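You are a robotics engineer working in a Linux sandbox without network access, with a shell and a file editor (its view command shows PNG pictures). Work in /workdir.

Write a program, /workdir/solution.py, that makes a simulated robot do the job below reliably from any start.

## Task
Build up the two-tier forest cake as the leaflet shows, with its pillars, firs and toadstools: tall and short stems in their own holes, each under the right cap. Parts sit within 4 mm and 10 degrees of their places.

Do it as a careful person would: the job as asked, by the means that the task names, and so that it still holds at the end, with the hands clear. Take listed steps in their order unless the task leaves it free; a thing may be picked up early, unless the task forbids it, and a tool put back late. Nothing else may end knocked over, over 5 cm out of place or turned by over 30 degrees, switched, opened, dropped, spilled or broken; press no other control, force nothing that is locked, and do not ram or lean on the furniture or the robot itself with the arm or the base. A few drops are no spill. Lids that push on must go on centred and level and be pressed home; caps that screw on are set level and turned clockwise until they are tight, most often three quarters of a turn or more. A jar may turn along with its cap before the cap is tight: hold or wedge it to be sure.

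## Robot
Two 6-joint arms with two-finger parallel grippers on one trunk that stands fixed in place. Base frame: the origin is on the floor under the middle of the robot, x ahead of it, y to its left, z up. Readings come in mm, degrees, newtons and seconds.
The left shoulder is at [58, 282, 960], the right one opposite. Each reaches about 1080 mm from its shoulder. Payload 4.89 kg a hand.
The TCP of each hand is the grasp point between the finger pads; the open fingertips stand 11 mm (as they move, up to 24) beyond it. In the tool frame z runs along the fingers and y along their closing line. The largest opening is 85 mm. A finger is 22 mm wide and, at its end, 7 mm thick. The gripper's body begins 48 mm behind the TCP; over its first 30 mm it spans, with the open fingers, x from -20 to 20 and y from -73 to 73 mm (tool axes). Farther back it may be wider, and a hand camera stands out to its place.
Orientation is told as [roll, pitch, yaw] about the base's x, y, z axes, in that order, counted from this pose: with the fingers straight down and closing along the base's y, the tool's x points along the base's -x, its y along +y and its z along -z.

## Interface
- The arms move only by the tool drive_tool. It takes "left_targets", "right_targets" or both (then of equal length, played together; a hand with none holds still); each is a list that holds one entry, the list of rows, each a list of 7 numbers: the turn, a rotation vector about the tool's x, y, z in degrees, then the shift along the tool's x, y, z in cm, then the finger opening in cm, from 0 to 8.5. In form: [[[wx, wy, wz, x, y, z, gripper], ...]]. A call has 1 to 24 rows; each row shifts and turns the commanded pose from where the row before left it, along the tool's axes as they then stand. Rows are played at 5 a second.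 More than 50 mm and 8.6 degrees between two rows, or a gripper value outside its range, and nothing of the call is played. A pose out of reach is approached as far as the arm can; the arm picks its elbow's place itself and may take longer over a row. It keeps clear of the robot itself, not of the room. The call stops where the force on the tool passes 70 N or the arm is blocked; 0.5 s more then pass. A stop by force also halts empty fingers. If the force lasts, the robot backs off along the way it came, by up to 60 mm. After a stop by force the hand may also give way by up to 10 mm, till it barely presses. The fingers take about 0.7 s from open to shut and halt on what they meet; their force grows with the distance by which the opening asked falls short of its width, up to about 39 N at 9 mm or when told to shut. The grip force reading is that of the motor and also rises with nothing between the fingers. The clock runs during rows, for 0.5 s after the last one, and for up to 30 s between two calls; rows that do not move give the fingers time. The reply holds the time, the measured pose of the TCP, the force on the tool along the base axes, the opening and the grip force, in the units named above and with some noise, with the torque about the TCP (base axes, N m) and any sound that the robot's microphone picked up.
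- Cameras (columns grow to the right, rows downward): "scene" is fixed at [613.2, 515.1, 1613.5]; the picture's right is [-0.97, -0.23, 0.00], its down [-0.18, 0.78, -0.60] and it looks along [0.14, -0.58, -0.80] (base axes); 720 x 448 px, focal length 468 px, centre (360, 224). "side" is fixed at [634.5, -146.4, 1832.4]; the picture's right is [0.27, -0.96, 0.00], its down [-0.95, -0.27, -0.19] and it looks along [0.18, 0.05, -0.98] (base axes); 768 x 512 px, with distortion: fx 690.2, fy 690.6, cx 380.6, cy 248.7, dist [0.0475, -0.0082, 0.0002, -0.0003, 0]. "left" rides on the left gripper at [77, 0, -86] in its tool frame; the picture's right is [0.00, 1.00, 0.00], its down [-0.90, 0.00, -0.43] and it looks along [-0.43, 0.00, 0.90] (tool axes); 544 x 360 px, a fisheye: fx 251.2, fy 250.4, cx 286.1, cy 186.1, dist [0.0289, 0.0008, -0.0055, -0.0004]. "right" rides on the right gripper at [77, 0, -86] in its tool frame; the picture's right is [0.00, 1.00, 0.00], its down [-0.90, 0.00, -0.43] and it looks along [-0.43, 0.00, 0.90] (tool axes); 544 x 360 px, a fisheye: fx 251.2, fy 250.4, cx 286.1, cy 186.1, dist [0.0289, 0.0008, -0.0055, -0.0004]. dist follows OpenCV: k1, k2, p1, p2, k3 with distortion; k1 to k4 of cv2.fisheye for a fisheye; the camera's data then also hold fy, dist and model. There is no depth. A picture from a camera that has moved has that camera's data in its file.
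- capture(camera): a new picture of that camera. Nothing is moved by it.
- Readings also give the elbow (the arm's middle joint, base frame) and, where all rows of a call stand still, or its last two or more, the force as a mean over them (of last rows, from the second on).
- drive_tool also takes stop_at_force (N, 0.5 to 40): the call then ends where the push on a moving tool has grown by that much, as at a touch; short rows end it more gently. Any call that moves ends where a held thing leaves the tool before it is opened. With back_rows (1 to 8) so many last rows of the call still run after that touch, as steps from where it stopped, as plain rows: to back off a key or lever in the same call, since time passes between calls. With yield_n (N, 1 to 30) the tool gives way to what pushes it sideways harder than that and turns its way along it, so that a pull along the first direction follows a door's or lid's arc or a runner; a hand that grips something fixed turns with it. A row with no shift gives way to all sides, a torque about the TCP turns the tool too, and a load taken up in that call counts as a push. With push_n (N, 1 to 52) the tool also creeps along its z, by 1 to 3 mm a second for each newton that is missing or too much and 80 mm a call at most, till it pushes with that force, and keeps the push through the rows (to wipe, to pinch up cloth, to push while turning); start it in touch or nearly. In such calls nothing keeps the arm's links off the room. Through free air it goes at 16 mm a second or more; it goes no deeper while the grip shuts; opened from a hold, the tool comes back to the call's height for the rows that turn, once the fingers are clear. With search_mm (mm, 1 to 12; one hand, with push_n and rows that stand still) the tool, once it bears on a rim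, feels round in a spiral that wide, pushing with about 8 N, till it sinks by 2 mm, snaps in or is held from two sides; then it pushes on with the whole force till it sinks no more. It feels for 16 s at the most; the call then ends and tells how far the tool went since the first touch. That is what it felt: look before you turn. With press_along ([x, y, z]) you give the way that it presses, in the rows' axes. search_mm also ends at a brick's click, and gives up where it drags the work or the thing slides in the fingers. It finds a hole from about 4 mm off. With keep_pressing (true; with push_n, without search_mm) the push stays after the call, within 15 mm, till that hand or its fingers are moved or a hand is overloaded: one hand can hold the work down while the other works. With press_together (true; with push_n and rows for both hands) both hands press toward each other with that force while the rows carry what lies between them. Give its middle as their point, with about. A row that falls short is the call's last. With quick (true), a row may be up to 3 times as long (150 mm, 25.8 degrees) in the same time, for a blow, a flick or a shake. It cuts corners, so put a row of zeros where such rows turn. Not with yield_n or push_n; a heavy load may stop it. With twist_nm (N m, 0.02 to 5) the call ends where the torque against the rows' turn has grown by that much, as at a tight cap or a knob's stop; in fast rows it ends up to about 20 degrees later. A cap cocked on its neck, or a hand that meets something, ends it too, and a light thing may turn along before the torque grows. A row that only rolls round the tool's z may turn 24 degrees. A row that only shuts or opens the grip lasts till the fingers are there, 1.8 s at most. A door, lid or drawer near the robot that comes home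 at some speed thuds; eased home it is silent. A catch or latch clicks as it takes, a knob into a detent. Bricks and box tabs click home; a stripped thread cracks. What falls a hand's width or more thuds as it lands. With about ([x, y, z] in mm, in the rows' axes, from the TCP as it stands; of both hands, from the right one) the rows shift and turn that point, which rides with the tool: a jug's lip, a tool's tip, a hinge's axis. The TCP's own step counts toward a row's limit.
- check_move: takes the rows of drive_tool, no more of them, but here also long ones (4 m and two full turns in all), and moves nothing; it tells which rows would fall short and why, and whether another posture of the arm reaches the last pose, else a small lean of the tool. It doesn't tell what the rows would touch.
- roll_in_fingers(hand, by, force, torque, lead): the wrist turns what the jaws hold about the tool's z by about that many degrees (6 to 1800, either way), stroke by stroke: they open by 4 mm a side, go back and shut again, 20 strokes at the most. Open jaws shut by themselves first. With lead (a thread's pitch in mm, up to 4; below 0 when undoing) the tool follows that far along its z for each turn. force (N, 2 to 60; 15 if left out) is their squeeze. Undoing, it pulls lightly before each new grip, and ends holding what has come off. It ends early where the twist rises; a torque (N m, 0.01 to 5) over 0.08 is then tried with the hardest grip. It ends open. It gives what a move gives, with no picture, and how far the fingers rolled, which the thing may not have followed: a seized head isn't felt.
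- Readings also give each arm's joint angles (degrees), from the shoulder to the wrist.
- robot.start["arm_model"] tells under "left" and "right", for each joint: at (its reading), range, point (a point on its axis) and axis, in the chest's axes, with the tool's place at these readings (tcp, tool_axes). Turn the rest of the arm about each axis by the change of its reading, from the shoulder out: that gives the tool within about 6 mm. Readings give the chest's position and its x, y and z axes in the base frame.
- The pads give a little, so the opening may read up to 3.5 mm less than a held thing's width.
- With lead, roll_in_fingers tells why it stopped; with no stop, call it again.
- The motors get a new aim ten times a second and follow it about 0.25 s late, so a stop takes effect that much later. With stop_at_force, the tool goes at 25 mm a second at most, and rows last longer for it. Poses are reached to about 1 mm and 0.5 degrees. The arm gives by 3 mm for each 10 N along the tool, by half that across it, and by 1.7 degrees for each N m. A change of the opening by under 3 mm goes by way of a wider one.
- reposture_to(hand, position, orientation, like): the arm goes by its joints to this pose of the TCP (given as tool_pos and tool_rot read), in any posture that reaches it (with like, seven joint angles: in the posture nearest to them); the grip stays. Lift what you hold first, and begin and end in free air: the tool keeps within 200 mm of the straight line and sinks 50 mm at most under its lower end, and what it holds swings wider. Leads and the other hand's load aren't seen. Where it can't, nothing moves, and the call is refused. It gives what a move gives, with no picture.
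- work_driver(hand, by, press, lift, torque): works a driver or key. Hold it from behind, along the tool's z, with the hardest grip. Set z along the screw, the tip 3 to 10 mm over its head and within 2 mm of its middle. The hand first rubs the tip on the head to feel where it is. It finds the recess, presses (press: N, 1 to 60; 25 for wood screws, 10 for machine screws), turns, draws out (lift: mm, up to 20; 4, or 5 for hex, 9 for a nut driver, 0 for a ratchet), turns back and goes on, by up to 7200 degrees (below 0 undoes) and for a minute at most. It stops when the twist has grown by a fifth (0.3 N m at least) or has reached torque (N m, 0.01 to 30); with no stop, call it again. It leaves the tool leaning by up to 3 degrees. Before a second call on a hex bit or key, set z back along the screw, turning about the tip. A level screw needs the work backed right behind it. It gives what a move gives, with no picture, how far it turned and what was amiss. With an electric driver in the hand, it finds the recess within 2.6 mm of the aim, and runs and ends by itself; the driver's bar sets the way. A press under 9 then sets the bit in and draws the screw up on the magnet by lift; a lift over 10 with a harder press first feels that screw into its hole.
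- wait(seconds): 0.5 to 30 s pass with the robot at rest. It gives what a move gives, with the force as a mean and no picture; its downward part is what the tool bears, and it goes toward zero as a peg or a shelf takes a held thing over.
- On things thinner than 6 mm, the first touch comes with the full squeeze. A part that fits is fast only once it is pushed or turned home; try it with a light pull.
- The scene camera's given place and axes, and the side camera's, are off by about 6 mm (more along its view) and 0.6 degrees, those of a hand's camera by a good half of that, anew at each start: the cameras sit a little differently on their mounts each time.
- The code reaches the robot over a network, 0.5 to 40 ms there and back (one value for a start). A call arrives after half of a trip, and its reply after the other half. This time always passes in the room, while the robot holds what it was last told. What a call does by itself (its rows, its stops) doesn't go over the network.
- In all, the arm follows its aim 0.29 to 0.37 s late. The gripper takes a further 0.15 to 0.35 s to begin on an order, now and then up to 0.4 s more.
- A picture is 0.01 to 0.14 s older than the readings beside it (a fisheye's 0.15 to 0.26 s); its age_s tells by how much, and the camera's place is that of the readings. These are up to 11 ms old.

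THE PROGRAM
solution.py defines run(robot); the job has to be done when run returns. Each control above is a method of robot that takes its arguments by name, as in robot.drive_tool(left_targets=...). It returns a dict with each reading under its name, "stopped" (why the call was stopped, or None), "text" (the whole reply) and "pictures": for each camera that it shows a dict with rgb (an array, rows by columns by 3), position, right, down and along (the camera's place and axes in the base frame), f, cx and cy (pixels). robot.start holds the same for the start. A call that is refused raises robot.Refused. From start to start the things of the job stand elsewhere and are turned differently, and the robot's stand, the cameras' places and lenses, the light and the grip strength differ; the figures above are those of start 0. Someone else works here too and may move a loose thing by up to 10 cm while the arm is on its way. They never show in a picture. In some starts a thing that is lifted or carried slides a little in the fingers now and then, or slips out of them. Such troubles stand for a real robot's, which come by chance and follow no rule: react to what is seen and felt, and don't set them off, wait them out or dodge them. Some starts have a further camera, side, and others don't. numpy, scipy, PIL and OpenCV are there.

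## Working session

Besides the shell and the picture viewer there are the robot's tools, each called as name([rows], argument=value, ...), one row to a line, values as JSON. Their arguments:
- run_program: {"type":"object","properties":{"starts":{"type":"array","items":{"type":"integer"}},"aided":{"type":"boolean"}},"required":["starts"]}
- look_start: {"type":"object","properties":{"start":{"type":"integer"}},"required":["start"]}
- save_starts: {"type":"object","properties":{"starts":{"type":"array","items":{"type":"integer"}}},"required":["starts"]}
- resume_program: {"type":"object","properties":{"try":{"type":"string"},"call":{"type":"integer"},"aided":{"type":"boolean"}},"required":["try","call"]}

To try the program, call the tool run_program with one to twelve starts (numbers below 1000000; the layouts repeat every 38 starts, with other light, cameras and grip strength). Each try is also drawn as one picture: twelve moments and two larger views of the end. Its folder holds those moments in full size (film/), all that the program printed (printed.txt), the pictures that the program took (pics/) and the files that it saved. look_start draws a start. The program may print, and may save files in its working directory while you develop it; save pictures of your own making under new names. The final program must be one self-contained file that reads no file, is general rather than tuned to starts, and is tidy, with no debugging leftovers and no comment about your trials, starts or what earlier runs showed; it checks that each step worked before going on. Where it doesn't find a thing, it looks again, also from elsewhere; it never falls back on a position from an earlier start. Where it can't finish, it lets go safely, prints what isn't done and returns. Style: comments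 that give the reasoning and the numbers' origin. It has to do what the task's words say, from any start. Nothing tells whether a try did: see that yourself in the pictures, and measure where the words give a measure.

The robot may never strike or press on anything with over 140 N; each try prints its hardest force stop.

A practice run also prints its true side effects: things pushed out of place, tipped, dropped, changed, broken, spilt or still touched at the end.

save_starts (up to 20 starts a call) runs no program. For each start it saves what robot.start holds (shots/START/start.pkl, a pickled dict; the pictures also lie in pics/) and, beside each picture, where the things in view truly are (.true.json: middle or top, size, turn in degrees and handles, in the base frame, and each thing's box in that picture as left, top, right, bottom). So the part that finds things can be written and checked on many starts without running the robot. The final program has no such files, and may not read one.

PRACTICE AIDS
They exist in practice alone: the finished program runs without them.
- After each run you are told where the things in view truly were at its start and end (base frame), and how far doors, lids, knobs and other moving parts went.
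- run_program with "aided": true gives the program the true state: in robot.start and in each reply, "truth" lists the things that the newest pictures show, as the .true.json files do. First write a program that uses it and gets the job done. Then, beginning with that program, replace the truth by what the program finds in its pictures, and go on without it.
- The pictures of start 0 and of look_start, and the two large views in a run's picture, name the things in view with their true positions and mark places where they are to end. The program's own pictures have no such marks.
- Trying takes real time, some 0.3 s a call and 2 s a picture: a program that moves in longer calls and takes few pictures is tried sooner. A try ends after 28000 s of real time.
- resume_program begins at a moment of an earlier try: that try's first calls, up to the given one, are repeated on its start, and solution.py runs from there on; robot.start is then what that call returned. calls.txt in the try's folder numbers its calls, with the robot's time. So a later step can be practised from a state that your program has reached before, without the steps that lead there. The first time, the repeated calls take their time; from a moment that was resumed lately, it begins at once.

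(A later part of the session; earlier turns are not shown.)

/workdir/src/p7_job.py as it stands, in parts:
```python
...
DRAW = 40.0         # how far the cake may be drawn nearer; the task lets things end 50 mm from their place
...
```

run_program(starts=[156,157,159,169,183,160,161,163,164,165,166,168])

```text
start 156: the program ran to its end; ended at 1660 s after 947 calls; force stops 0; side effects: none; picture: runs/018_start156/film.png
truly, at the start (base frame, mm): forest cake middle [832.0, -66.0, 780.0], turned -92.0 degrees; cake pillar middle [898.0, 280.0, 801.0], turned -90.0 degrees; cake pillar middle [898.0, 230.0, 801.0], turned -90.0 degrees; cake pillar middle [898.0, 180.0, 801.0], turned -90.0 degrees; cake pillar middle [898.0, 130.0, 801.0], turned -90.0 degrees; small cake tier middle [961.0, -334.0, 791.0], turned -65.0 degrees; tall toadstool stem middle [798.0, 230.0, 788.0], turned -90.0 degrees; red toadstool cap middle [749.0, -285.0, 758.0], turned -86.0 degrees; short toadstool stem middle [715.0, 368.0, 761.0], turned 80.0 degrees; yellow toadstool cap middle [685.0, -353.0, 759.0], turned -86.0 degrees; short toadstool stem middle [693.0, 129.0, 747.0], turned -102.0 degrees; brown toadstool cap middle [777.0, -419.0, 758.0], turned 3.0 degrees; tall toadstool stem middle [798.0, 130.0, 788.0], turned -90.0 degrees; yellow toadstool cap middle [689.0, -417.0, 759.0], turned -86.0 degrees; short toadstool stem middle [705.0, 174.0, 761.0], turned -76.0 degrees; brown toadstool cap middle [636.0, -287.0, 754.0], turned -79.0 degrees
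truly, at the end (base frame, mm): forest cake middle [832.0, -66.0, 780.0], turned -92.0 degrees; cake pillar middle [888.0, -96.0, 815.0], turned -120.0 degrees; cake pillar middle [891.0, -40.0, 815.0], turned -83.0 degrees; cake pillar middle [835.0, -38.0, 815.0], turned -113.0 degrees; cake pillar middle [832.0, -94.0, 815.0], turned -180.0 degrees; small cake tier middle [863.0, -67.0, 912.0], turned -92.0 degrees; tall toadstool stem middle [801.0, 10.0, 841.0], turned -120.0 degrees; red toadstool cap middle [801.0, 10.0, 876.0], turned -102.0 degrees; short toadstool stem middle [737.0, 20.0, 765.0], turned -54.0 degrees; yellow toadstool cap middle [757.0, -34.0, 854.0], turned -64.0 degrees; short toadstool stem middle [756.0, -94.0, 830.0], turned 165.0 degrees; brown toadstool cap middle [737.0, 19.0, 788.0], turned -169.0 degrees; tall toadstool stem middle [797.0, -138.0, 841.0], turned -82.0 degrees; yellow toadstool cap middle [797.0, -138.0, 877.0], turned -6.0 degrees; short toadstool stem middle [757.0, -33.0, 830.0], turned -38.0 degrees; brown toadstool cap middle [757.0, -94.0, 853.0], turned -69.0 degrees

start 157: the simulator could not run this start; take another

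start 159: the simulator could not run this start; take another

start 169: the program ran to its end; ended at 1676 s after 983 calls; force stops 0; side effects: none; picture: runs/018_start169/film.png
truly, at the start (base frame, mm): forest cake middle [837.0, 3.0, 780.0], turned -87.0 degrees; cake pillar middle [924.0, 414.0, 801.0], turned -86.0 degrees; cake pillar middle [928.0, 364.0, 801.0], turned -86.0 degrees; cake pillar middle [931.0, 314.0, 801.0], turned -86.0 degrees; cake pillar middle [934.0, 264.0, 801.0], turned -86.0 degrees; small cake tier middle [941.0, -283.0, 791.0], turned -96.0 degrees; tall toadstool stem middle [828.0, 357.0, 788.0], turned -86.0 degrees; red toadstool cap middle [800.0, -242.0, 758.0], turned -98.0 degrees; short toadstool stem middle [742.0, 367.0, 761.0], turned -148.0 degrees; yellow toadstool cap middle [724.0, -296.0, 759.0], turned -98.0 degrees; short toadstool stem middle [777.0, 199.0, 747.0], turned -166.0 degrees; brown toadstool cap middle [783.0, -369.0, 758.0], turned -98.0 degrees; tall toadstool stem middle [834.0, 258.0, 788.0], turned -86.0 degrees; yellow toadstool cap middle [716.0, -360.0, 759.0], turned -98.0 degrees; short toadstool stem middle [781.0, 304.0, 777.0], turned -86.0 degrees; brown toadstool cap middle [706.0, -228.0, 758.0], turned 168.0 degrees
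truly, at the end (base frame, mm): forest cake middle [837.0, 3.0, 780.0], turned -87.0 degrees; cake pillar middle [897.0, -21.0, 815.0], turned -86.0 degrees; cake pillar middle [841.0, -25.0, 815.0], turned -86.0 degrees; cake pillar middle [838.0, 31.0, 815.0], turned -109.0 degrees; cake pillar middle [893.0, 35.0, 815.0], turned -162.0 degrees; small cake tier middle [868.0, 4.0, 912.0], turned -86.0 degrees; tall toadstool stem middle [799.0, 75.0, 841.0], turned -110.0 degrees; red toadstool cap middle [867.0, 4.0, 965.0], turned -46.0 degrees; short toadstool stem middle [735.0, 79.0, 765.0], turned 167.0 degrees; yellow toadstool cap middle [760.0, 27.0, 854.0], turned 178.0 degrees; short toadstool stem middle [764.0, -33.0, 830.0], turned 180.0 degrees; brown toadstool cap middle [765.0, -33.0, 853.0], turned -66.0 degrees; tall toadstool stem middle [808.0, -73.0, 841.0], turned 169.0 degrees; yellow toadstool cap middle [808.0, -74.0, 877.0], turned -47.0 degrees; short toadstool stem middle [760.0, 28.0, 830.0], turned -124.0 degrees; brown toadstool cap middle [735.0, 79.0, 788.0], turned 166.0 degrees

start 183: the program ran to its end; ended at 1492 s after 875 calls; force stops 0; side effects: none; picture: runs/018_start183/film.png
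truly, at the start (base frame, mm): forest cake middle [813.0, -85.0, 780.0], turned -90.0 degrees; cake pillar middle [938.0, 282.0, 801.0], turned -91.0 degrees; cake pillar middle [938.0, 232.0, 801.0], turned -91.0 degrees; cake pillar middle [937.0, 182.0, 801.0], turned -91.0 degrees; cake pillar middle [937.0, 132.0, 801.0], turned -91.0 degrees; small cake tier middle [952.0, -361.0, 791.0], turned -115.0 degrees; tall toadstool stem middle [838.0, 233.0, 788.0], turned -91.0 degrees; red toadstool cap middle [803.0, -298.0, 758.0], turned -96.0 degrees; short toadstool stem middle [778.0, 343.0, 761.0], turned -151.0 degrees; yellow toadstool cap middle [729.0, -355.0, 759.0], turned -96.0 degrees; short toadstool stem middle [777.0, 88.0, 761.0], turned -106.0 degrees; brown toadstool cap middle [791.0, -426.0, 758.0], turned -96.0 degrees; tall toadstool stem middle [837.0, 133.0, 788.0], turned -91.0 degrees; yellow toadstool cap middle [723.0, -419.0, 759.0], turned -96.0 degrees; short toadstool stem middle [787.0, 184.0, 777.0], turned -91.0 degrees; brown toadstool cap middle [735.0, -292.0, 758.0], turned -96.0 degrees
truly, at the end (base frame, mm): forest cake middle [813.0, -85.0, 780.0], turned -90.0 degrees; cake pillar middle [871.0, -113.0, 815.0], turned -121.0 degrees; cake pillar middle [871.0, -57.0, 815.0], turned -98.0 degrees; cake pillar middle [815.0, -57.0, 815.0], turned -128.0 degrees; cake pillar middle [816.0, -113.0, 815.0], turned 172.0 degrees; small cake tier middle [844.0, -85.0, 912.0], turned -90.0 degrees; tall toadstool stem middle [780.0, -11.0, 841.0], turned -135.0 degrees; red toadstool cap middle [780.0, -10.0, 876.0], turned -96.0 degrees; short toadstool stem middle [715.0, -3.0, 765.0], turned 120.0 degrees; yellow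 toadstool cap middle [737.0, -55.0, 854.0], turned -147.0 degrees; short toadstool stem middle [738.0, -115.0, 830.0], turned -135.0 degrees; brown toadstool cap middle [715.0, -4.0, 788.0], turned 166.0 degrees; tall toadstool stem middle [780.0, -160.0, 841.0], turned -68.0 degrees; yellow toadstool cap middle [780.0, -160.0, 877.0], turned -50.0 degrees; short toadstool stem middle [737.0, -55.0, 830.0], turned -136.0 degrees; brown toadstool cap middle [738.0, -115.0, 853.0], turned -50.0 degrees

start 160: the program ran to its end; ended at 1544 s after 921 calls; force stops 0; side effects: none; picture: runs/018_start160/film.png
truly, at the start (base frame, mm): forest cake middle [836.0, -136.0, 780.0], turned -82.0 degrees; cake pillar middle [884.0, 228.0, 801.0], turned -89.0 degrees; cake pillar middle [885.0, 178.0, 801.0], turned -89.0 degrees; cake pillar middle [886.0, 128.0, 801.0], turned -89.0 degrees; cake pillar middle [888.0, 78.0, 801.0], turned -89.0 degrees; small cake tier middle [940.0, -431.0, 791.0], turned -85.0 degrees; tall toadstool stem middle [785.0, 176.0, 788.0], turned -89.0 degrees; red toadstool cap middle [776.0, -386.0, 758.0], turned -107.0 degrees; short toadstool stem middle [760.0, 285.0, 761.0], turned -94.0 degrees; yellow toadstool cap middle [692.0, -427.0, 759.0], turned -107.0 degrees; short toadstool stem middle [738.0, 75.0, 777.0], turned -89.0 degrees; brown toadstool cap middle [738.0, -508.0, 758.0], turned -107.0 degrees; tall toadstool stem middle [788.0, 76.0, 788.0], turned -89.0 degrees; yellow toadstool cap middle [673.0, -488.0, 759.0], turned -107.0 degrees; short toadstool stem middle [698.0, 122.0, 761.0], turned 129.0 degrees; brown toadstool cap middle [711.0, -365.0, 758.0], turned -107.0 degrees
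truly, at the end (base frame, mm): forest cake middle [836.0, -136.0, 780.0], turned -82.0 degrees; cake pillar middle [890.0, -100.0, 815.0], turned -136.0 degrees; cake pillar middle [833.0, -108.0, 815.0], turned -119.0 degrees; cake pillar middle [842.0, -163.0, 815.0], turned -94.0 degrees; cake pillar middle [898.0, -156.0, 815.0], turned -126.0 degrees; small cake tier middle [865.0, -132.0, 912.0], turned -82.0 degrees; tall toadstool stem middle [793.0, -67.0, 841.0], turned -120.0 degrees; red toadstool cap middle [866.0, -132.0, 965.0], turned -45.0 degrees; short toadstool stem middle [727.0, -68.0, 765.0], turned 158.0 degrees; yellow toadstool cap middle [758.0, -115.0, 854.0], turned -85.0 degrees; short toadstool stem middle [757.0, -115.0, 830.0], turned -92.0 degrees; brown toadstool cap middle [727.0, -68.0, 788.0], turned -24.0 degrees; tall toadstool stem middle [813.0, -213.0, 841.0], turned -67.0 degrees; yellow toadstool cap middle [814.0, -213.0, 877.0], turned -47.0 degrees; short toadstool stem middle [766.0, -176.0, 830.0], turned -130.0 degrees; brown toadstool cap middle [767.0, -176.0, 853.0], turned -78.0 degrees

start 161: the simulator could not run this start; take another

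start 163: the program ran to its end; ended at 1463 s after 890 calls; force stops 0; side effects: none; picture: runs/018_start163/film.png
truly, at the start (base frame, mm): forest cake middle [867.0, 16.0, 780.0], turned -87.0 degrees; cake pillar middle [960.0, 368.0, 801.0], turned -93.0 degrees; cake pillar middle [957.0, 318.0, 801.0], turned -93.0 degrees; cake pillar middle [955.0, 269.0, 801.0], turned -93.0 degrees; cake pillar middle [953.0, 219.0, 801.0], turned -93.0 degrees; small cake tier middle [995.0, -250.0, 791.0], turned 71.0 degrees; tall toadstool stem middle [858.0, 323.0, 788.0], turned -93.0 degrees; red toadstool cap middle [819.0, -246.0, 758.0], turned -79.0 degrees; short toadstool stem middle [798.0, 429.0, 761.0], turned 128.0 degrees; yellow toadstool cap middle [764.0, -322.0, 759.0], turned -79.0 degrees; short toadstool stem middle [803.0, 226.0, 777.0], turned -93.0 degrees; brown toadstool cap middle [843.0, -372.0, 758.0], turned -79.0 degrees; tall toadstool stem middle [853.0, 223.0, 788.0], turned -93.0 degrees; yellow toadstool cap middle [781.0, -405.0, 759.0], turned 101.0 degrees; short toadstool stem middle [756.0, 314.0, 761.0], turned 32.0 degrees; brown toadstool cap middle [752.0, -259.0, 758.0], turned -79.0 degrees
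truly, at the end (base frame, mm): forest cake middle [867.0, 16.0, 780.0], turned -87.0 degrees; cake pillar middle [870.0, -12.0, 815.0], turned -93.0 degrees; cake pillar middle [923.0, 47.0, 815.0], turned -84.0 degrees; cake pillar middle [867.0, 45.0, 815.0], turned -107.0 degrees; cake pillar middle [926.0, -9.0, 815.0], turned -130.0 degrees; small cake tier middle [895.0, 18.0, 912.0], turned 93.0 degrees; tall toadstool stem middle [830.0, 88.0, 841.0], turned -153.0 degrees; red toadstool cap middle [830.0, 89.0, 876.0], turned -94.0 degrees; short toadstool stem middle [764.0, 93.0, 765.0], turned 26.0 degrees; yellow toadstool cap middle [838.0, -59.0, 877.0], turned -38.0 degrees; short toadstool stem middle [793.0, -18.0, 830.0], turned -121.0 degrees; brown toadstool cap middle [764.0, 94.0, 788.0], turned -26.0 degrees; tall toadstool stem middle [837.0, -60.0, 841.0], turned -75.0 degrees; yellow toadstool cap middle [790.0, 43.0, 854.0], turned 169.0 degrees; short toadstool stem middle [790.0, 43.0, 830.0], turned 41.0 degrees; brown toadstool cap middle [793.0, -18.0, 853.0], turned -20.0 degrees

start 164: the program ran to its end; ended at 1555 s after 932 calls; force stops 0; side effects: none; picture: runs/018_start164/film.png
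truly, at the start (base frame, mm): forest cake middle [816.0, -200.0, 780.0], turned -89.0 degrees; cake pillar middle [898.0, 180.0, 801.0], turned -90.0 degrees; cake pillar middle [898.0, 130.0, 801.0], turned -90.0 degrees; cake pillar middle [898.0, 80.0, 801.0], turned -90.0 degrees; cake pillar middle [898.0, 30.0, 801.0], turned -90.0 degrees; small cake tier middle [919.0, -480.0, 791.0], turned -98.0 degrees; tall toadstool stem middle [798.0, 130.0, 788.0], turned -90.0 degrees; red toadstool cap middle [775.0, -438.0, 758.0], turned -82.0 degrees; short toadstool stem middle [766.0, 235.0, 761.0], turned -63.0 degrees; yellow toadstool cap middle [717.0, -511.0, 759.0], turned -82.0 degrees; short toadstool stem middle [705.0, 5.0, 761.0], turned 4.0 degrees; brown toadstool cap middle [794.0, -564.0, 758.0], turned -82.0 degrees; tall toadstool stem middle [788.0, -4.0, 772.0], turned 10.0 degrees; yellow toadstool cap middle [726.0, -574.0, 759.0], turned -82.0 degrees; short toadstool stem middle [707.0, 68.0, 761.0], turned -77.0 degrees; brown toadstool cap middle [691.0, -441.0, 758.0], turned 62.0 degrees
truly, at the end (base frame, mm): forest cake middle [816.0, -200.0, 780.0], turned -89.0 degrees; cake pillar middle [817.0, -172.0, 815.0], turned -135.0 degrees; cake pillar middle [874.0, -170.0, 815.0], turned -166.0 degrees; cake pillar middle [819.0, -228.0, 815.0], turned -76.0 degrees; cake pillar middle [874.0, -226.0, 815.0], turned -135.0 degrees; small cake tier middle [846.0, -199.0, 912.0], turned -87.0 degrees; tall toadstool stem middle [783.0, -126.0, 841.0], turned -143.0 degrees; red toadstool cap middle [847.0, -200.0, 965.0], turned -96.0 degrees; short toadstool stem middle [741.0, -171.0, 830.0], turned -48.0 degrees; yellow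 toadstool cap middle [742.0, -172.0, 854.0], turned -15.0 degrees; short toadstool stem middle [717.0, -120.0, 765.0], turned -34.0 degrees; brown toadstool cap middle [742.0, -232.0, 853.0], turned -67.0 degrees; tall toadstool stem middle [785.0, -275.0, 841.0], turned 10.0 degrees; yellow toadstool cap middle [786.0, -275.0, 877.0], turned -38.0 degrees; short toadstool stem middle [742.0, -232.0, 830.0], turned -113.0 degrees; brown toadstool cap middle [717.0, -121.0, 788.0], turned 76.0 degrees

start 165: the program ran to its end; ended at 1445 s after 878 calls; force stops 0; side effects: none; picture: runs/018_start165/film.png
truly, at the start (base frame, mm): forest cake middle [811.0, -106.0, 780.0], turned -89.0 degrees; cake pillar middle [916.0, 270.0, 801.0], turned -78.0 degrees; cake pillar middle [926.0, 221.0, 801.0], turned -78.0 degrees; cake pillar middle [936.0, 172.0, 801.0], turned -78.0 degrees; cake pillar middle [946.0, 123.0, 801.0], turned -78.0 degrees; small cake tier middle [912.0, -349.0, 791.0], turned -90.0 degrees; tall toadstool stem middle [828.0, 201.0, 788.0], turned -78.0 degrees; red toadstool cap middle [795.0, -357.0, 758.0], turned -108.0 degrees; short toadstool stem middle [756.0, 349.0, 761.0], turned 164.0 degrees; yellow toadstool cap middle [710.0, -397.0, 759.0], turned -108.0 degrees; short toadstool stem middle [716.0, 90.0, 761.0], turned 167.0 degrees; brown toadstool cap middle [742.0, -487.0, 758.0], turned -156.0 degrees; tall toadstool stem middle [848.0, 103.0, 788.0], turned -78.0 degrees; yellow toadstool cap middle [685.0, -471.0, 759.0], turned -77.0 degrees; short toadstool stem middle [789.0, 142.0, 777.0], turned -78.0 degrees; brown toadstool cap middle [730.0, -336.0, 758.0], turned -108.0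 degrees
truly, at the end (base frame, mm): forest cake middle [811.0, -106.0, 780.0], turned -89.0 degrees; cake pillar middle [814.0, -134.0, 815.0], turned -116.0 degrees; cake pillar middle [813.0, -78.0, 815.0], turned -124.0 degrees; cake pillar middle [869.0, -78.0, 815.0], turned -168.0 degrees; cake pillar middle [869.0, -134.0, 815.0], turned -179.0 degrees; small cake tier middle [842.0, -106.0, 912.0], turned -89.0 degrees; tall toadstool stem middle [777.0, -32.0, 841.0], turned -131.0 degrees; red toadstool cap middle [843.0, -106.0, 966.0], turned -124.0 degrees; short toadstool stem middle [713.0, -24.0, 765.0], turned 76.0 degrees; yellow toadstool cap middle [780.0, -179.0, 877.0], turned -84.0 degrees; short toadstool stem middle [737.0, -137.0, 830.0], turned 151.0 degrees; brown toadstool cap middle [737.0, -137.0, 853.0], turned -118.0 degrees; tall toadstool stem middle [779.0, -180.0, 841.0], turned -57.0 degrees; yellow toadstool cap middle [736.0, -75.0, 854.0], turned -17.0 degrees; short toadstool stem middle [736.0, -76.0, 830.0], turned -137.0 degrees; brown toadstool cap middle [714.0, -25.0, 788.0], turned -175.0 degrees

start 166: the simulator could not run this start; take another

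start 168: the program ran to its end; ended at 1520 s after 931 calls; force stops 0; side effects: none; picture: runs/018_start168/film.png
truly, at the start (base frame, mm): forest cake middle [807.0, -87.0, 780.0], turned -85.0 degrees; cake pillar middle [898.0, 272.0, 801.0], turned -93.0 degrees; cake pillar middle [895.0, 222.0, 801.0], turned -93.0 degrees; cake pillar middle [892.0, 172.0, 801.0], turned -93.0 degrees; cake pillar middle [890.0, 122.0, 801.0], turned -93.0 degrees; small cake tier middle [853.0, -366.0, 791.0], turned -79.0 degrees; tall toadstool stem middle [795.0, 227.0, 788.0], turned -93.0 degrees; red toadstool cap middle [719.0, -309.0, 758.0], turned -87.0 degrees; short toadstool stem middle [718.0, 357.0, 761.0], turned -137.0 degrees; yellow toadstool cap middle [655.0, -377.0, 759.0], turned -87.0 degrees; short toadstool stem middle [740.0, 130.0, 777.0], turned -93.0 degrees; brown toadstool cap middle [727.0, -437.0, 758.0], turned -87.0 degrees; tall toadstool stem middle [790.0, 127.0, 788.0], turned -93.0 degrees; yellow toadstool cap middle [659.0, -441.0, 759.0], turned -87.0 degrees; short toadstool stem middle [743.0, 180.0, 777.0], turned -93.0 degrees; brown toadstool cap middle [651.0, -313.0, 758.0], turned -87.0 degrees
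truly, at the end (base frame, mm): forest cake middle [807.0, -87.0, 780.0], turned -85.0 degrees; cake pillar middle [867.0, -111.0, 815.0], turned -116.0 degrees; cake pillar middle [862.0, -54.0, 815.0], turned -101.0 degrees; cake pillar middle [807.0, -59.0, 815.0], turned -130.0 degrees; cake pillar middle [811.0, -115.0, 816.0], turned 176.0 degrees; small cake tier middle [838.0, -85.0, 912.0], turned -85.0 degrees; tall toadstool stem middle [768.0, -15.0, 841.0], turned -123.0 degrees; red toadstool cap middle [768.0, -16.0, 876.0], turned -64.0 degrees; short toadstool stem middle [703.0, -13.0, 765.0], turned 94.0 degrees; yellow toadstool cap middle [780.0, -163.0, 877.0], turned -34.0 degrees; short toadstool stem middle [734.0, -123.0, 830.0], turned -100.0 degrees; brown toadstool cap middle [704.0, -13.0, 788.0], turned 140.0 degrees; tall toadstool stem middle [780.0, -164.0, 841.0], turned -78.0 degrees; yellow toadstool cap middle [731.0, -62.0, 854.0], turned -110.0 degrees; short toadstool stem middle [730.0, -62.0, 830.0], turned 117.0 degrees; brown toadstool cap middle [734.0, -123.0, 853.0], turned -58.0 degrees
```

```bash
cd /workdir; for s in 157 159 161 166; do ls -la runs/018_start$s | head -8; done; ls -la runs/015_start137; cat > dev/brief.sh <<'EOF'
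#!/bin/bash
# brief.sh 018 : the unusual lines of each run of a batch
for d in /workdir/runs/$1_*; do [ -f $d/printed.txt ] || continue; echo "== ${d##*start} L$(( ${d##*start} % 38 )) $(grep -v '^$' $d/printed.txt | tail -2 | tr '\n' ' ')"
grep -E "Trouble|MISS|LOOSE|SEARCH|DETOUR|PUT_DOWN|EMPTY|DRAW|REGAIN|Stopped|Traceback|Error| ! |cost [3-9][0-9]|stock.*\('" $d/printed.txt | cut -c1-${2:-130} | head -${3:-14}; done
EOF
chmod +x dev/brief.sh; dev/brief.sh 018
```

```text
total 3384
drwxr-xr-x  4 agent agent    4096 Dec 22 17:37 .
drwxr-xr-x 58 agent agent    4096 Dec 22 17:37 ..
drwxr-xr-x  2 agent agent    4096 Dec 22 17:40 .link
drwxr-xr-x  2 agent agent    4096 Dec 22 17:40 pics
-rw-r--r--  1 agent agent       0 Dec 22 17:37 printed.txt
-rw-r--r--  1 agent agent  116032 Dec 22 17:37 solution.py
-rw-r--r--  1 agent agent 3327646 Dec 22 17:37 start.pk
total 3384
drwxr-xr-x  4 agent agent    4096 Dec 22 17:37 .
drwxr-xr-x 58 agent agent    4096 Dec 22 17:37 ..
drwxr-xr-x  2 agent agent    4096 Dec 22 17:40 .link
drwxr-xr-x  2 agent agent    4096 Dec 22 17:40 pics
-rw-r--r--  1 agent agent       0 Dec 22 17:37 printed.txt
-rw-r--r--  1 agent agent  116032 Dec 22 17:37 solution.py
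-rw-r--r--  1 agent agent 3327650 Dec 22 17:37 start.pk
total 3388
drwxr-xr-x  4 agent agent    4096 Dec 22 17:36 .
drwxr-xr-x 58 agent agent    4096 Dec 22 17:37 ..
drwxr-xr-x  2 agent agent    4096 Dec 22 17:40 .link
drwxr-xr-x  2 agent agent    4096 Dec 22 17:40 pics
-rw-r--r--  1 agent agent     346 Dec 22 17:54 printed.txt
-rw-r--r--  1 agent agent  116032 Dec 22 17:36 solution.py
-rw-r--r--  1 agent agent 3327648 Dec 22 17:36 start.pk
total 3388
drwxr-xr-x  4 agent agent    4096 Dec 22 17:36 .
drwxr-xr-x 58 agent agent    4096 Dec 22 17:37 ..
drwxr-xr-x  2 agent agent    4096 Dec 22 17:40 .link
drwxr-xr-x  2 agent agent    4096 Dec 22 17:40 pics
-rw-r--r--  1 agent agent     259 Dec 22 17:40 printed.txt
-rw-r--r--  1 agent agent  116032 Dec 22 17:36 solution.py
-rw-r--r--  1 agent agent 3327650 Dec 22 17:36 start.pk
total 3384
drwxr-xr-x  4 agent agent    4096 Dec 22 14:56 .
drwxr-xr-x 58 agent agent    4096 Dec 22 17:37 ..
drwxr-xr-x  2 agent agent    4096 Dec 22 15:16 .link
drwxr-xr-x  2 agent agent    4096 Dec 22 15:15 pics
-rw-r--r--  1 agent agent     163 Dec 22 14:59 printed.txt
-rw-r--r--  1 agent agent  113703 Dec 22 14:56 solution.py
-rw-r--r--  1 agent agent 3327645 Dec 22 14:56 start.pk
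== 156 L4 The cake is built. calls 947 pics 166 cpu 162 
[ 820  1417]   ! ['stopped in row 7 (right hand): the held thing left the tool; the commanded pose is now the measured one']
Trouble: the right arm did not get to its goal: stopped in row 7 (right hand): the held thing left the tool; the commanded pose is
[ 823  1423] EMPTY
Trouble: the tier has slipped out of the fingers
[ 824  1425] SEARCH
== 157 L5 
== 159 L7 
== 160 L8 The cake is built. calls 921 pics 156 cpu 149 
Trouble: the fingers met something on their way to the red
[ 546   883] SEARCH
== 161 L9 [  80   136]   got d [ 0.8  0.5 -0. ] sc 0.00 open 15.9 [  90   150]   gauge d [ 1.9 -0.3 -0.2] ang 1.3 sc 0.53 sight 1.5 eye [-80 140  80] 
== 163 L11 The cake is built. calls 890 pics 153 cpu 161 
Trouble: the left arm did not get to its goal: it fell short
Trouble: the right arm did not get to its goal: it fell short
== 164 L12 The cake is built. calls 932 pics 160 cpu 150 
[  65    99] stock cake [ 816.1 -199.9  271.2] built 0 loose 20 missing {} ('short', 0.29)
Trouble: a tier is no longer where it was
[ 811  1327] SEARCH
== 165 L13 The cake is built. calls 878 pics 150 cpu 149 
== 166 L14 [  64   100] PICK pillar [957 264 744] lean 0 sc 0.46 l tilt -30@98 (0,11) cost 8 [  78   138]   got d [-0.2  1.3  0. ] sc 0.00 open 15.6 
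== 168 L16 The cake is built. calls 931 pics 164 cpu 161 
[  64    96] SEARCH
== 169 L17 The cake is built. calls 983 pics 171 cpu 193 
[ 280   444] PLAN_DETOUR
[ 290   465] PICK short [775 220 749] lean 95 sc 0.37 l tilt -70@26 (-6,5) cost 35
Trouble: a yellow is no longer where it was
[ 458   729] SEARCH
Trouble: the fir lies otherwise than it seemed, and needs another grip
[ 759  1261] PLAN_DETOUR
[ 783  1323] PUT_DOWN
[ 801  1348]   lower MISS (0, 0) short 14.9 off [-0.4  0.8] force [0.1 0.3 0.9]
[ 824  1383]   left d [-0.2 -0.1  0. ] lean 0.0 sc 0.50 LOOSE
== 183 L31 The cake is built. calls 875 pics 152 cpu 149 
[ 658  1096]   lower MISS (0, 0) short 14.6 off [-0.1  0.3] force [0.1 0.5 0. ]
```

```bash
cd /workdir && wc -l solution.py src/*.py && ls runs | tail -20 && cat dev/rec.py && cat dev/build.sh dev/brief.sh dev/log.sh
```

```text
  2107 solution.py
   314 src/p1_base.py
   192 src/p2_arm.py
   217 src/p3_view.py
   294 src/p4_bench.py
   338 src/p5_find.py
   104 src/p6_plan.py
   588 src/p7_job.py
  4154 total
015_start143
015_start145
015_start147
015_start149
016_start162
016_start200
017_start162
017_start200
018_start156
018_start157
018_start159
018_start160
018_start161
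018_start163
018_start164
018_start165
018_start166
018_start168
018_start169
018_start183

# ---- development only -------------------------------------------------------------------------
import pickle as _pickle, traceback as _tb, time as _time
np.set_printoptions(precision=1,suppress=True,linewidth=200)
class Recorder:
    def __init__(s,robot):
        s._r=robot;s.start=robot.start;s.Refused=robot.Refused;s.log=[];s.clock=0
        _pickle.dump(robot.start,open('start.pk','wb'))
    def __getattr__(s,name):
        f=getattr(s._r,name)
        def call(**kw):
            r=f(**kw)
            q=dict(r);q['pictures']={c:{k:v for k,v in p.items() if k!='rgb'} for c,p in r.get('pictures',{}).items()}
            if name=='capture' and _B[0]: q['state']=_snap(_B[0])
            s.log.append((name,kw,q));s.clock=r.get('clock',s.clock)
            if r.get('stopped') and 'stop_at_force' not in kw or 'search_mm' in kw or 'sound' in r['text'].lower(): say('  !',[l[:110] for l in r['text'].split('\n') if not l.startswith(('left_','right_','chest','clock','truth','left joints','right joints'))][:3])
            return r
        return call
_R=[None];_B=[None]
def _pt(p): return p and (p.kind,p.foot,p.axis,getattr(p,'spoke',None),p.score)
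def _snap(b):
    B=b.bench
    return dict(table=B.table,cake=B.cake,trays={k:t.pose for k,t in B.trays.items()},loose=[_pt(p) for p in B.loose],built={SEATS.index(s):_pt(p) for s,p in B.built.items()},
        tried=[SEATS.index(s) for s in B.tried.elements()],arms=[(a.mount,a.tint,_pt(a.held),a.grip) for a in b.arms])
def say(*a): print(f'[{len(_R[0].log):4d} {_R[0].clock:5.0f}]',*a)
def _wrap(cls,name,before=None,after=None):
    f=getattr(cls,name)
    def g(self,*a,**k):
        c=before(self,*a,**k) if before else None
        r=f(self,*a,**k)
        if after: after(self,r,c,*a,**k)
        return r
    setattr(cls,name,g)
def _d(p): return f'{p.kind} {p.foot.round().astype(int)} lean {p.lean:.0f} sc {p.score:.2f}'
def _g(g): q=g.held.at(g.height);return f"tilt {np.degrees(np.arctan2(g.held.axis[0],-g.held.axis[2])):.0f}@{g.height:.0f} ({q[0]:.0f},{fingertip(g.width)-q[2]:.0f})"+(f" SKEW {g.skew} open {g.opening:.0f}" if g.skew else "")
_wrap(Builder,'take_stock',None,lambda s,r,c,*a,**k:say('stock cake',s.bench.cake,'built',len(s.bench.built),'loose',len(s.bench.loose),'missing',dict(s.bench.missing()),*[(p.kind,round(float(p.score),2)) for p in s.bench.parts() if 0<p.score<.3]))
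_wrap(Builder,'survey',None,lambda s,r,c:say('table',s.bench.table.ravel()))
_wrap(Builder,'grasp',lambda s,p,pl:say('PICK',_d(p),pl.arm.side[0],_g(pl.grip),f'cost {pl.cost:.0f}'),lambda s,r,c,p,pl:say(f'  got d {pl.arm.origin.middle-p.middle} sc {pl.arm.origin.score:.2f} open {pl.arm.opening}'))
_wrap(Builder,'gauge',lambda s,arm,v:arm.held,lambda s,r,c,arm,v:say(f'  gauge d {arm.held.foot-c.foot} ang {angle_between(arm.held.axis,c.axis):.1f} sc {v[0].load.score:.2f} sight {v[0].load.sight:.1f} eye {(v[0].eye-v[0].load.foot).round().astype(int)}'))
_wrap(Builder,'locate_cake',lambda s,v:s.bench.cake,lambda s,r,c,v:say(f'  cake d {s.bench.cake-c} holes {r}') if norm(s.bench.cake-c)>1.2 else None)
_wrap(Builder,'lower',None,lambda s,r,c,arm,goal,depth,o:say(f'  lower {"in" if r else "MISS"} {o} short {(arm.load().foot-goal.foot)[2]:.1f} off {(arm.load().foot-goal.foot)[:2]} force {arm.force}'))
_wrap(Builder,'let_go',None,lambda s,r,c,arm,goal:say('  left',*[(f'd {p.middle-goal.middle} lean {p.lean:.1f} sc {p.score:.2f}','LOOSE'*(p in s.bench.loose)) for p in s.bench.parts() if p.kind==goal.kind and norm(p.middle-goal.middle)<25][0]))
for _n in ('put_down','plan_detour','empty','draw_nearer','regain_cake','search','inspect'): _wrap(Builder,_n,lambda s,*a,_n=_n:say(_n.upper()))
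_wrap(Builder,'__init__',None,lambda s,r,c,robot:_B.__setitem__(0,s))
_run=run
def run(robot):
    r=_R[0]=Recorder(robot)
    try: _run(r)
    except Exception: _tb.print_exc(file=__import__('sys').stdout)
    finally:
        _pickle.dump(r.log,open('log.pk','wb'));print('calls',len(r.log),'pics',sum(n=='capture' for n,_,_ in r.log),'cpu',round(_time.process_time()));print('\n'*2500)
#!/bin/bash
# build.sh [extra files...] : concatenates the source parts
cd /workdir
python3 - "$@" <<'P'
import sys,glob
parts=[open(f).read().strip('\n') for f in sorted(glob.glob('src/p[0-9]*.py'))+sys.argv[1:]]
open('solution.py','w').write('\n\n\n'.join(parts)+'\n')
P
python3 -c "import ast;ast.parse(open('solution.py').read())" && wc -l solution.py
#!/bin/bash
# brief.sh 018 : the unusual lines of each run of a batch
for d in /workdir/runs/$1_*; do [ -f $d/printed.txt ] || continue; echo "== ${d##*start} L$(( ${d##*start} % 38 )) $(grep -v '^$' $d/printed.txt | tail -2 | tr '\n' ' ')"
grep -E "Trouble|MISS|LOOSE|SEARCH|DETOUR|PUT_DOWN|EMPTY|DRAW|REGAIN|Stopped|Traceback|Error| ! |cost [3-9][0-9]|stock.*\('" $d/printed.txt | cut -c1-${2:-130} | head -${3:-14}; done
#!/bin/bash
# short log: only what is unusual
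grep -v '^$' /workdir/runs/$1/printed.txt | awk '
/PICK/{pick=$0;shown=0;next}
/  got |  gauge |  lower |  left /{buf=buf "\n" $0; if($0~/  left /&&$0!~/LOOSE/){n=split(buf,a,"\n"); if(n>5||full){print pick buf} buf="";pick=""} ; next}
{if(pick!=""||buf!=""){print pick buf;pick="";buf=""} print}' full=$2 | sed 's/  */ /g' | cut -c1-${3:-150}
```

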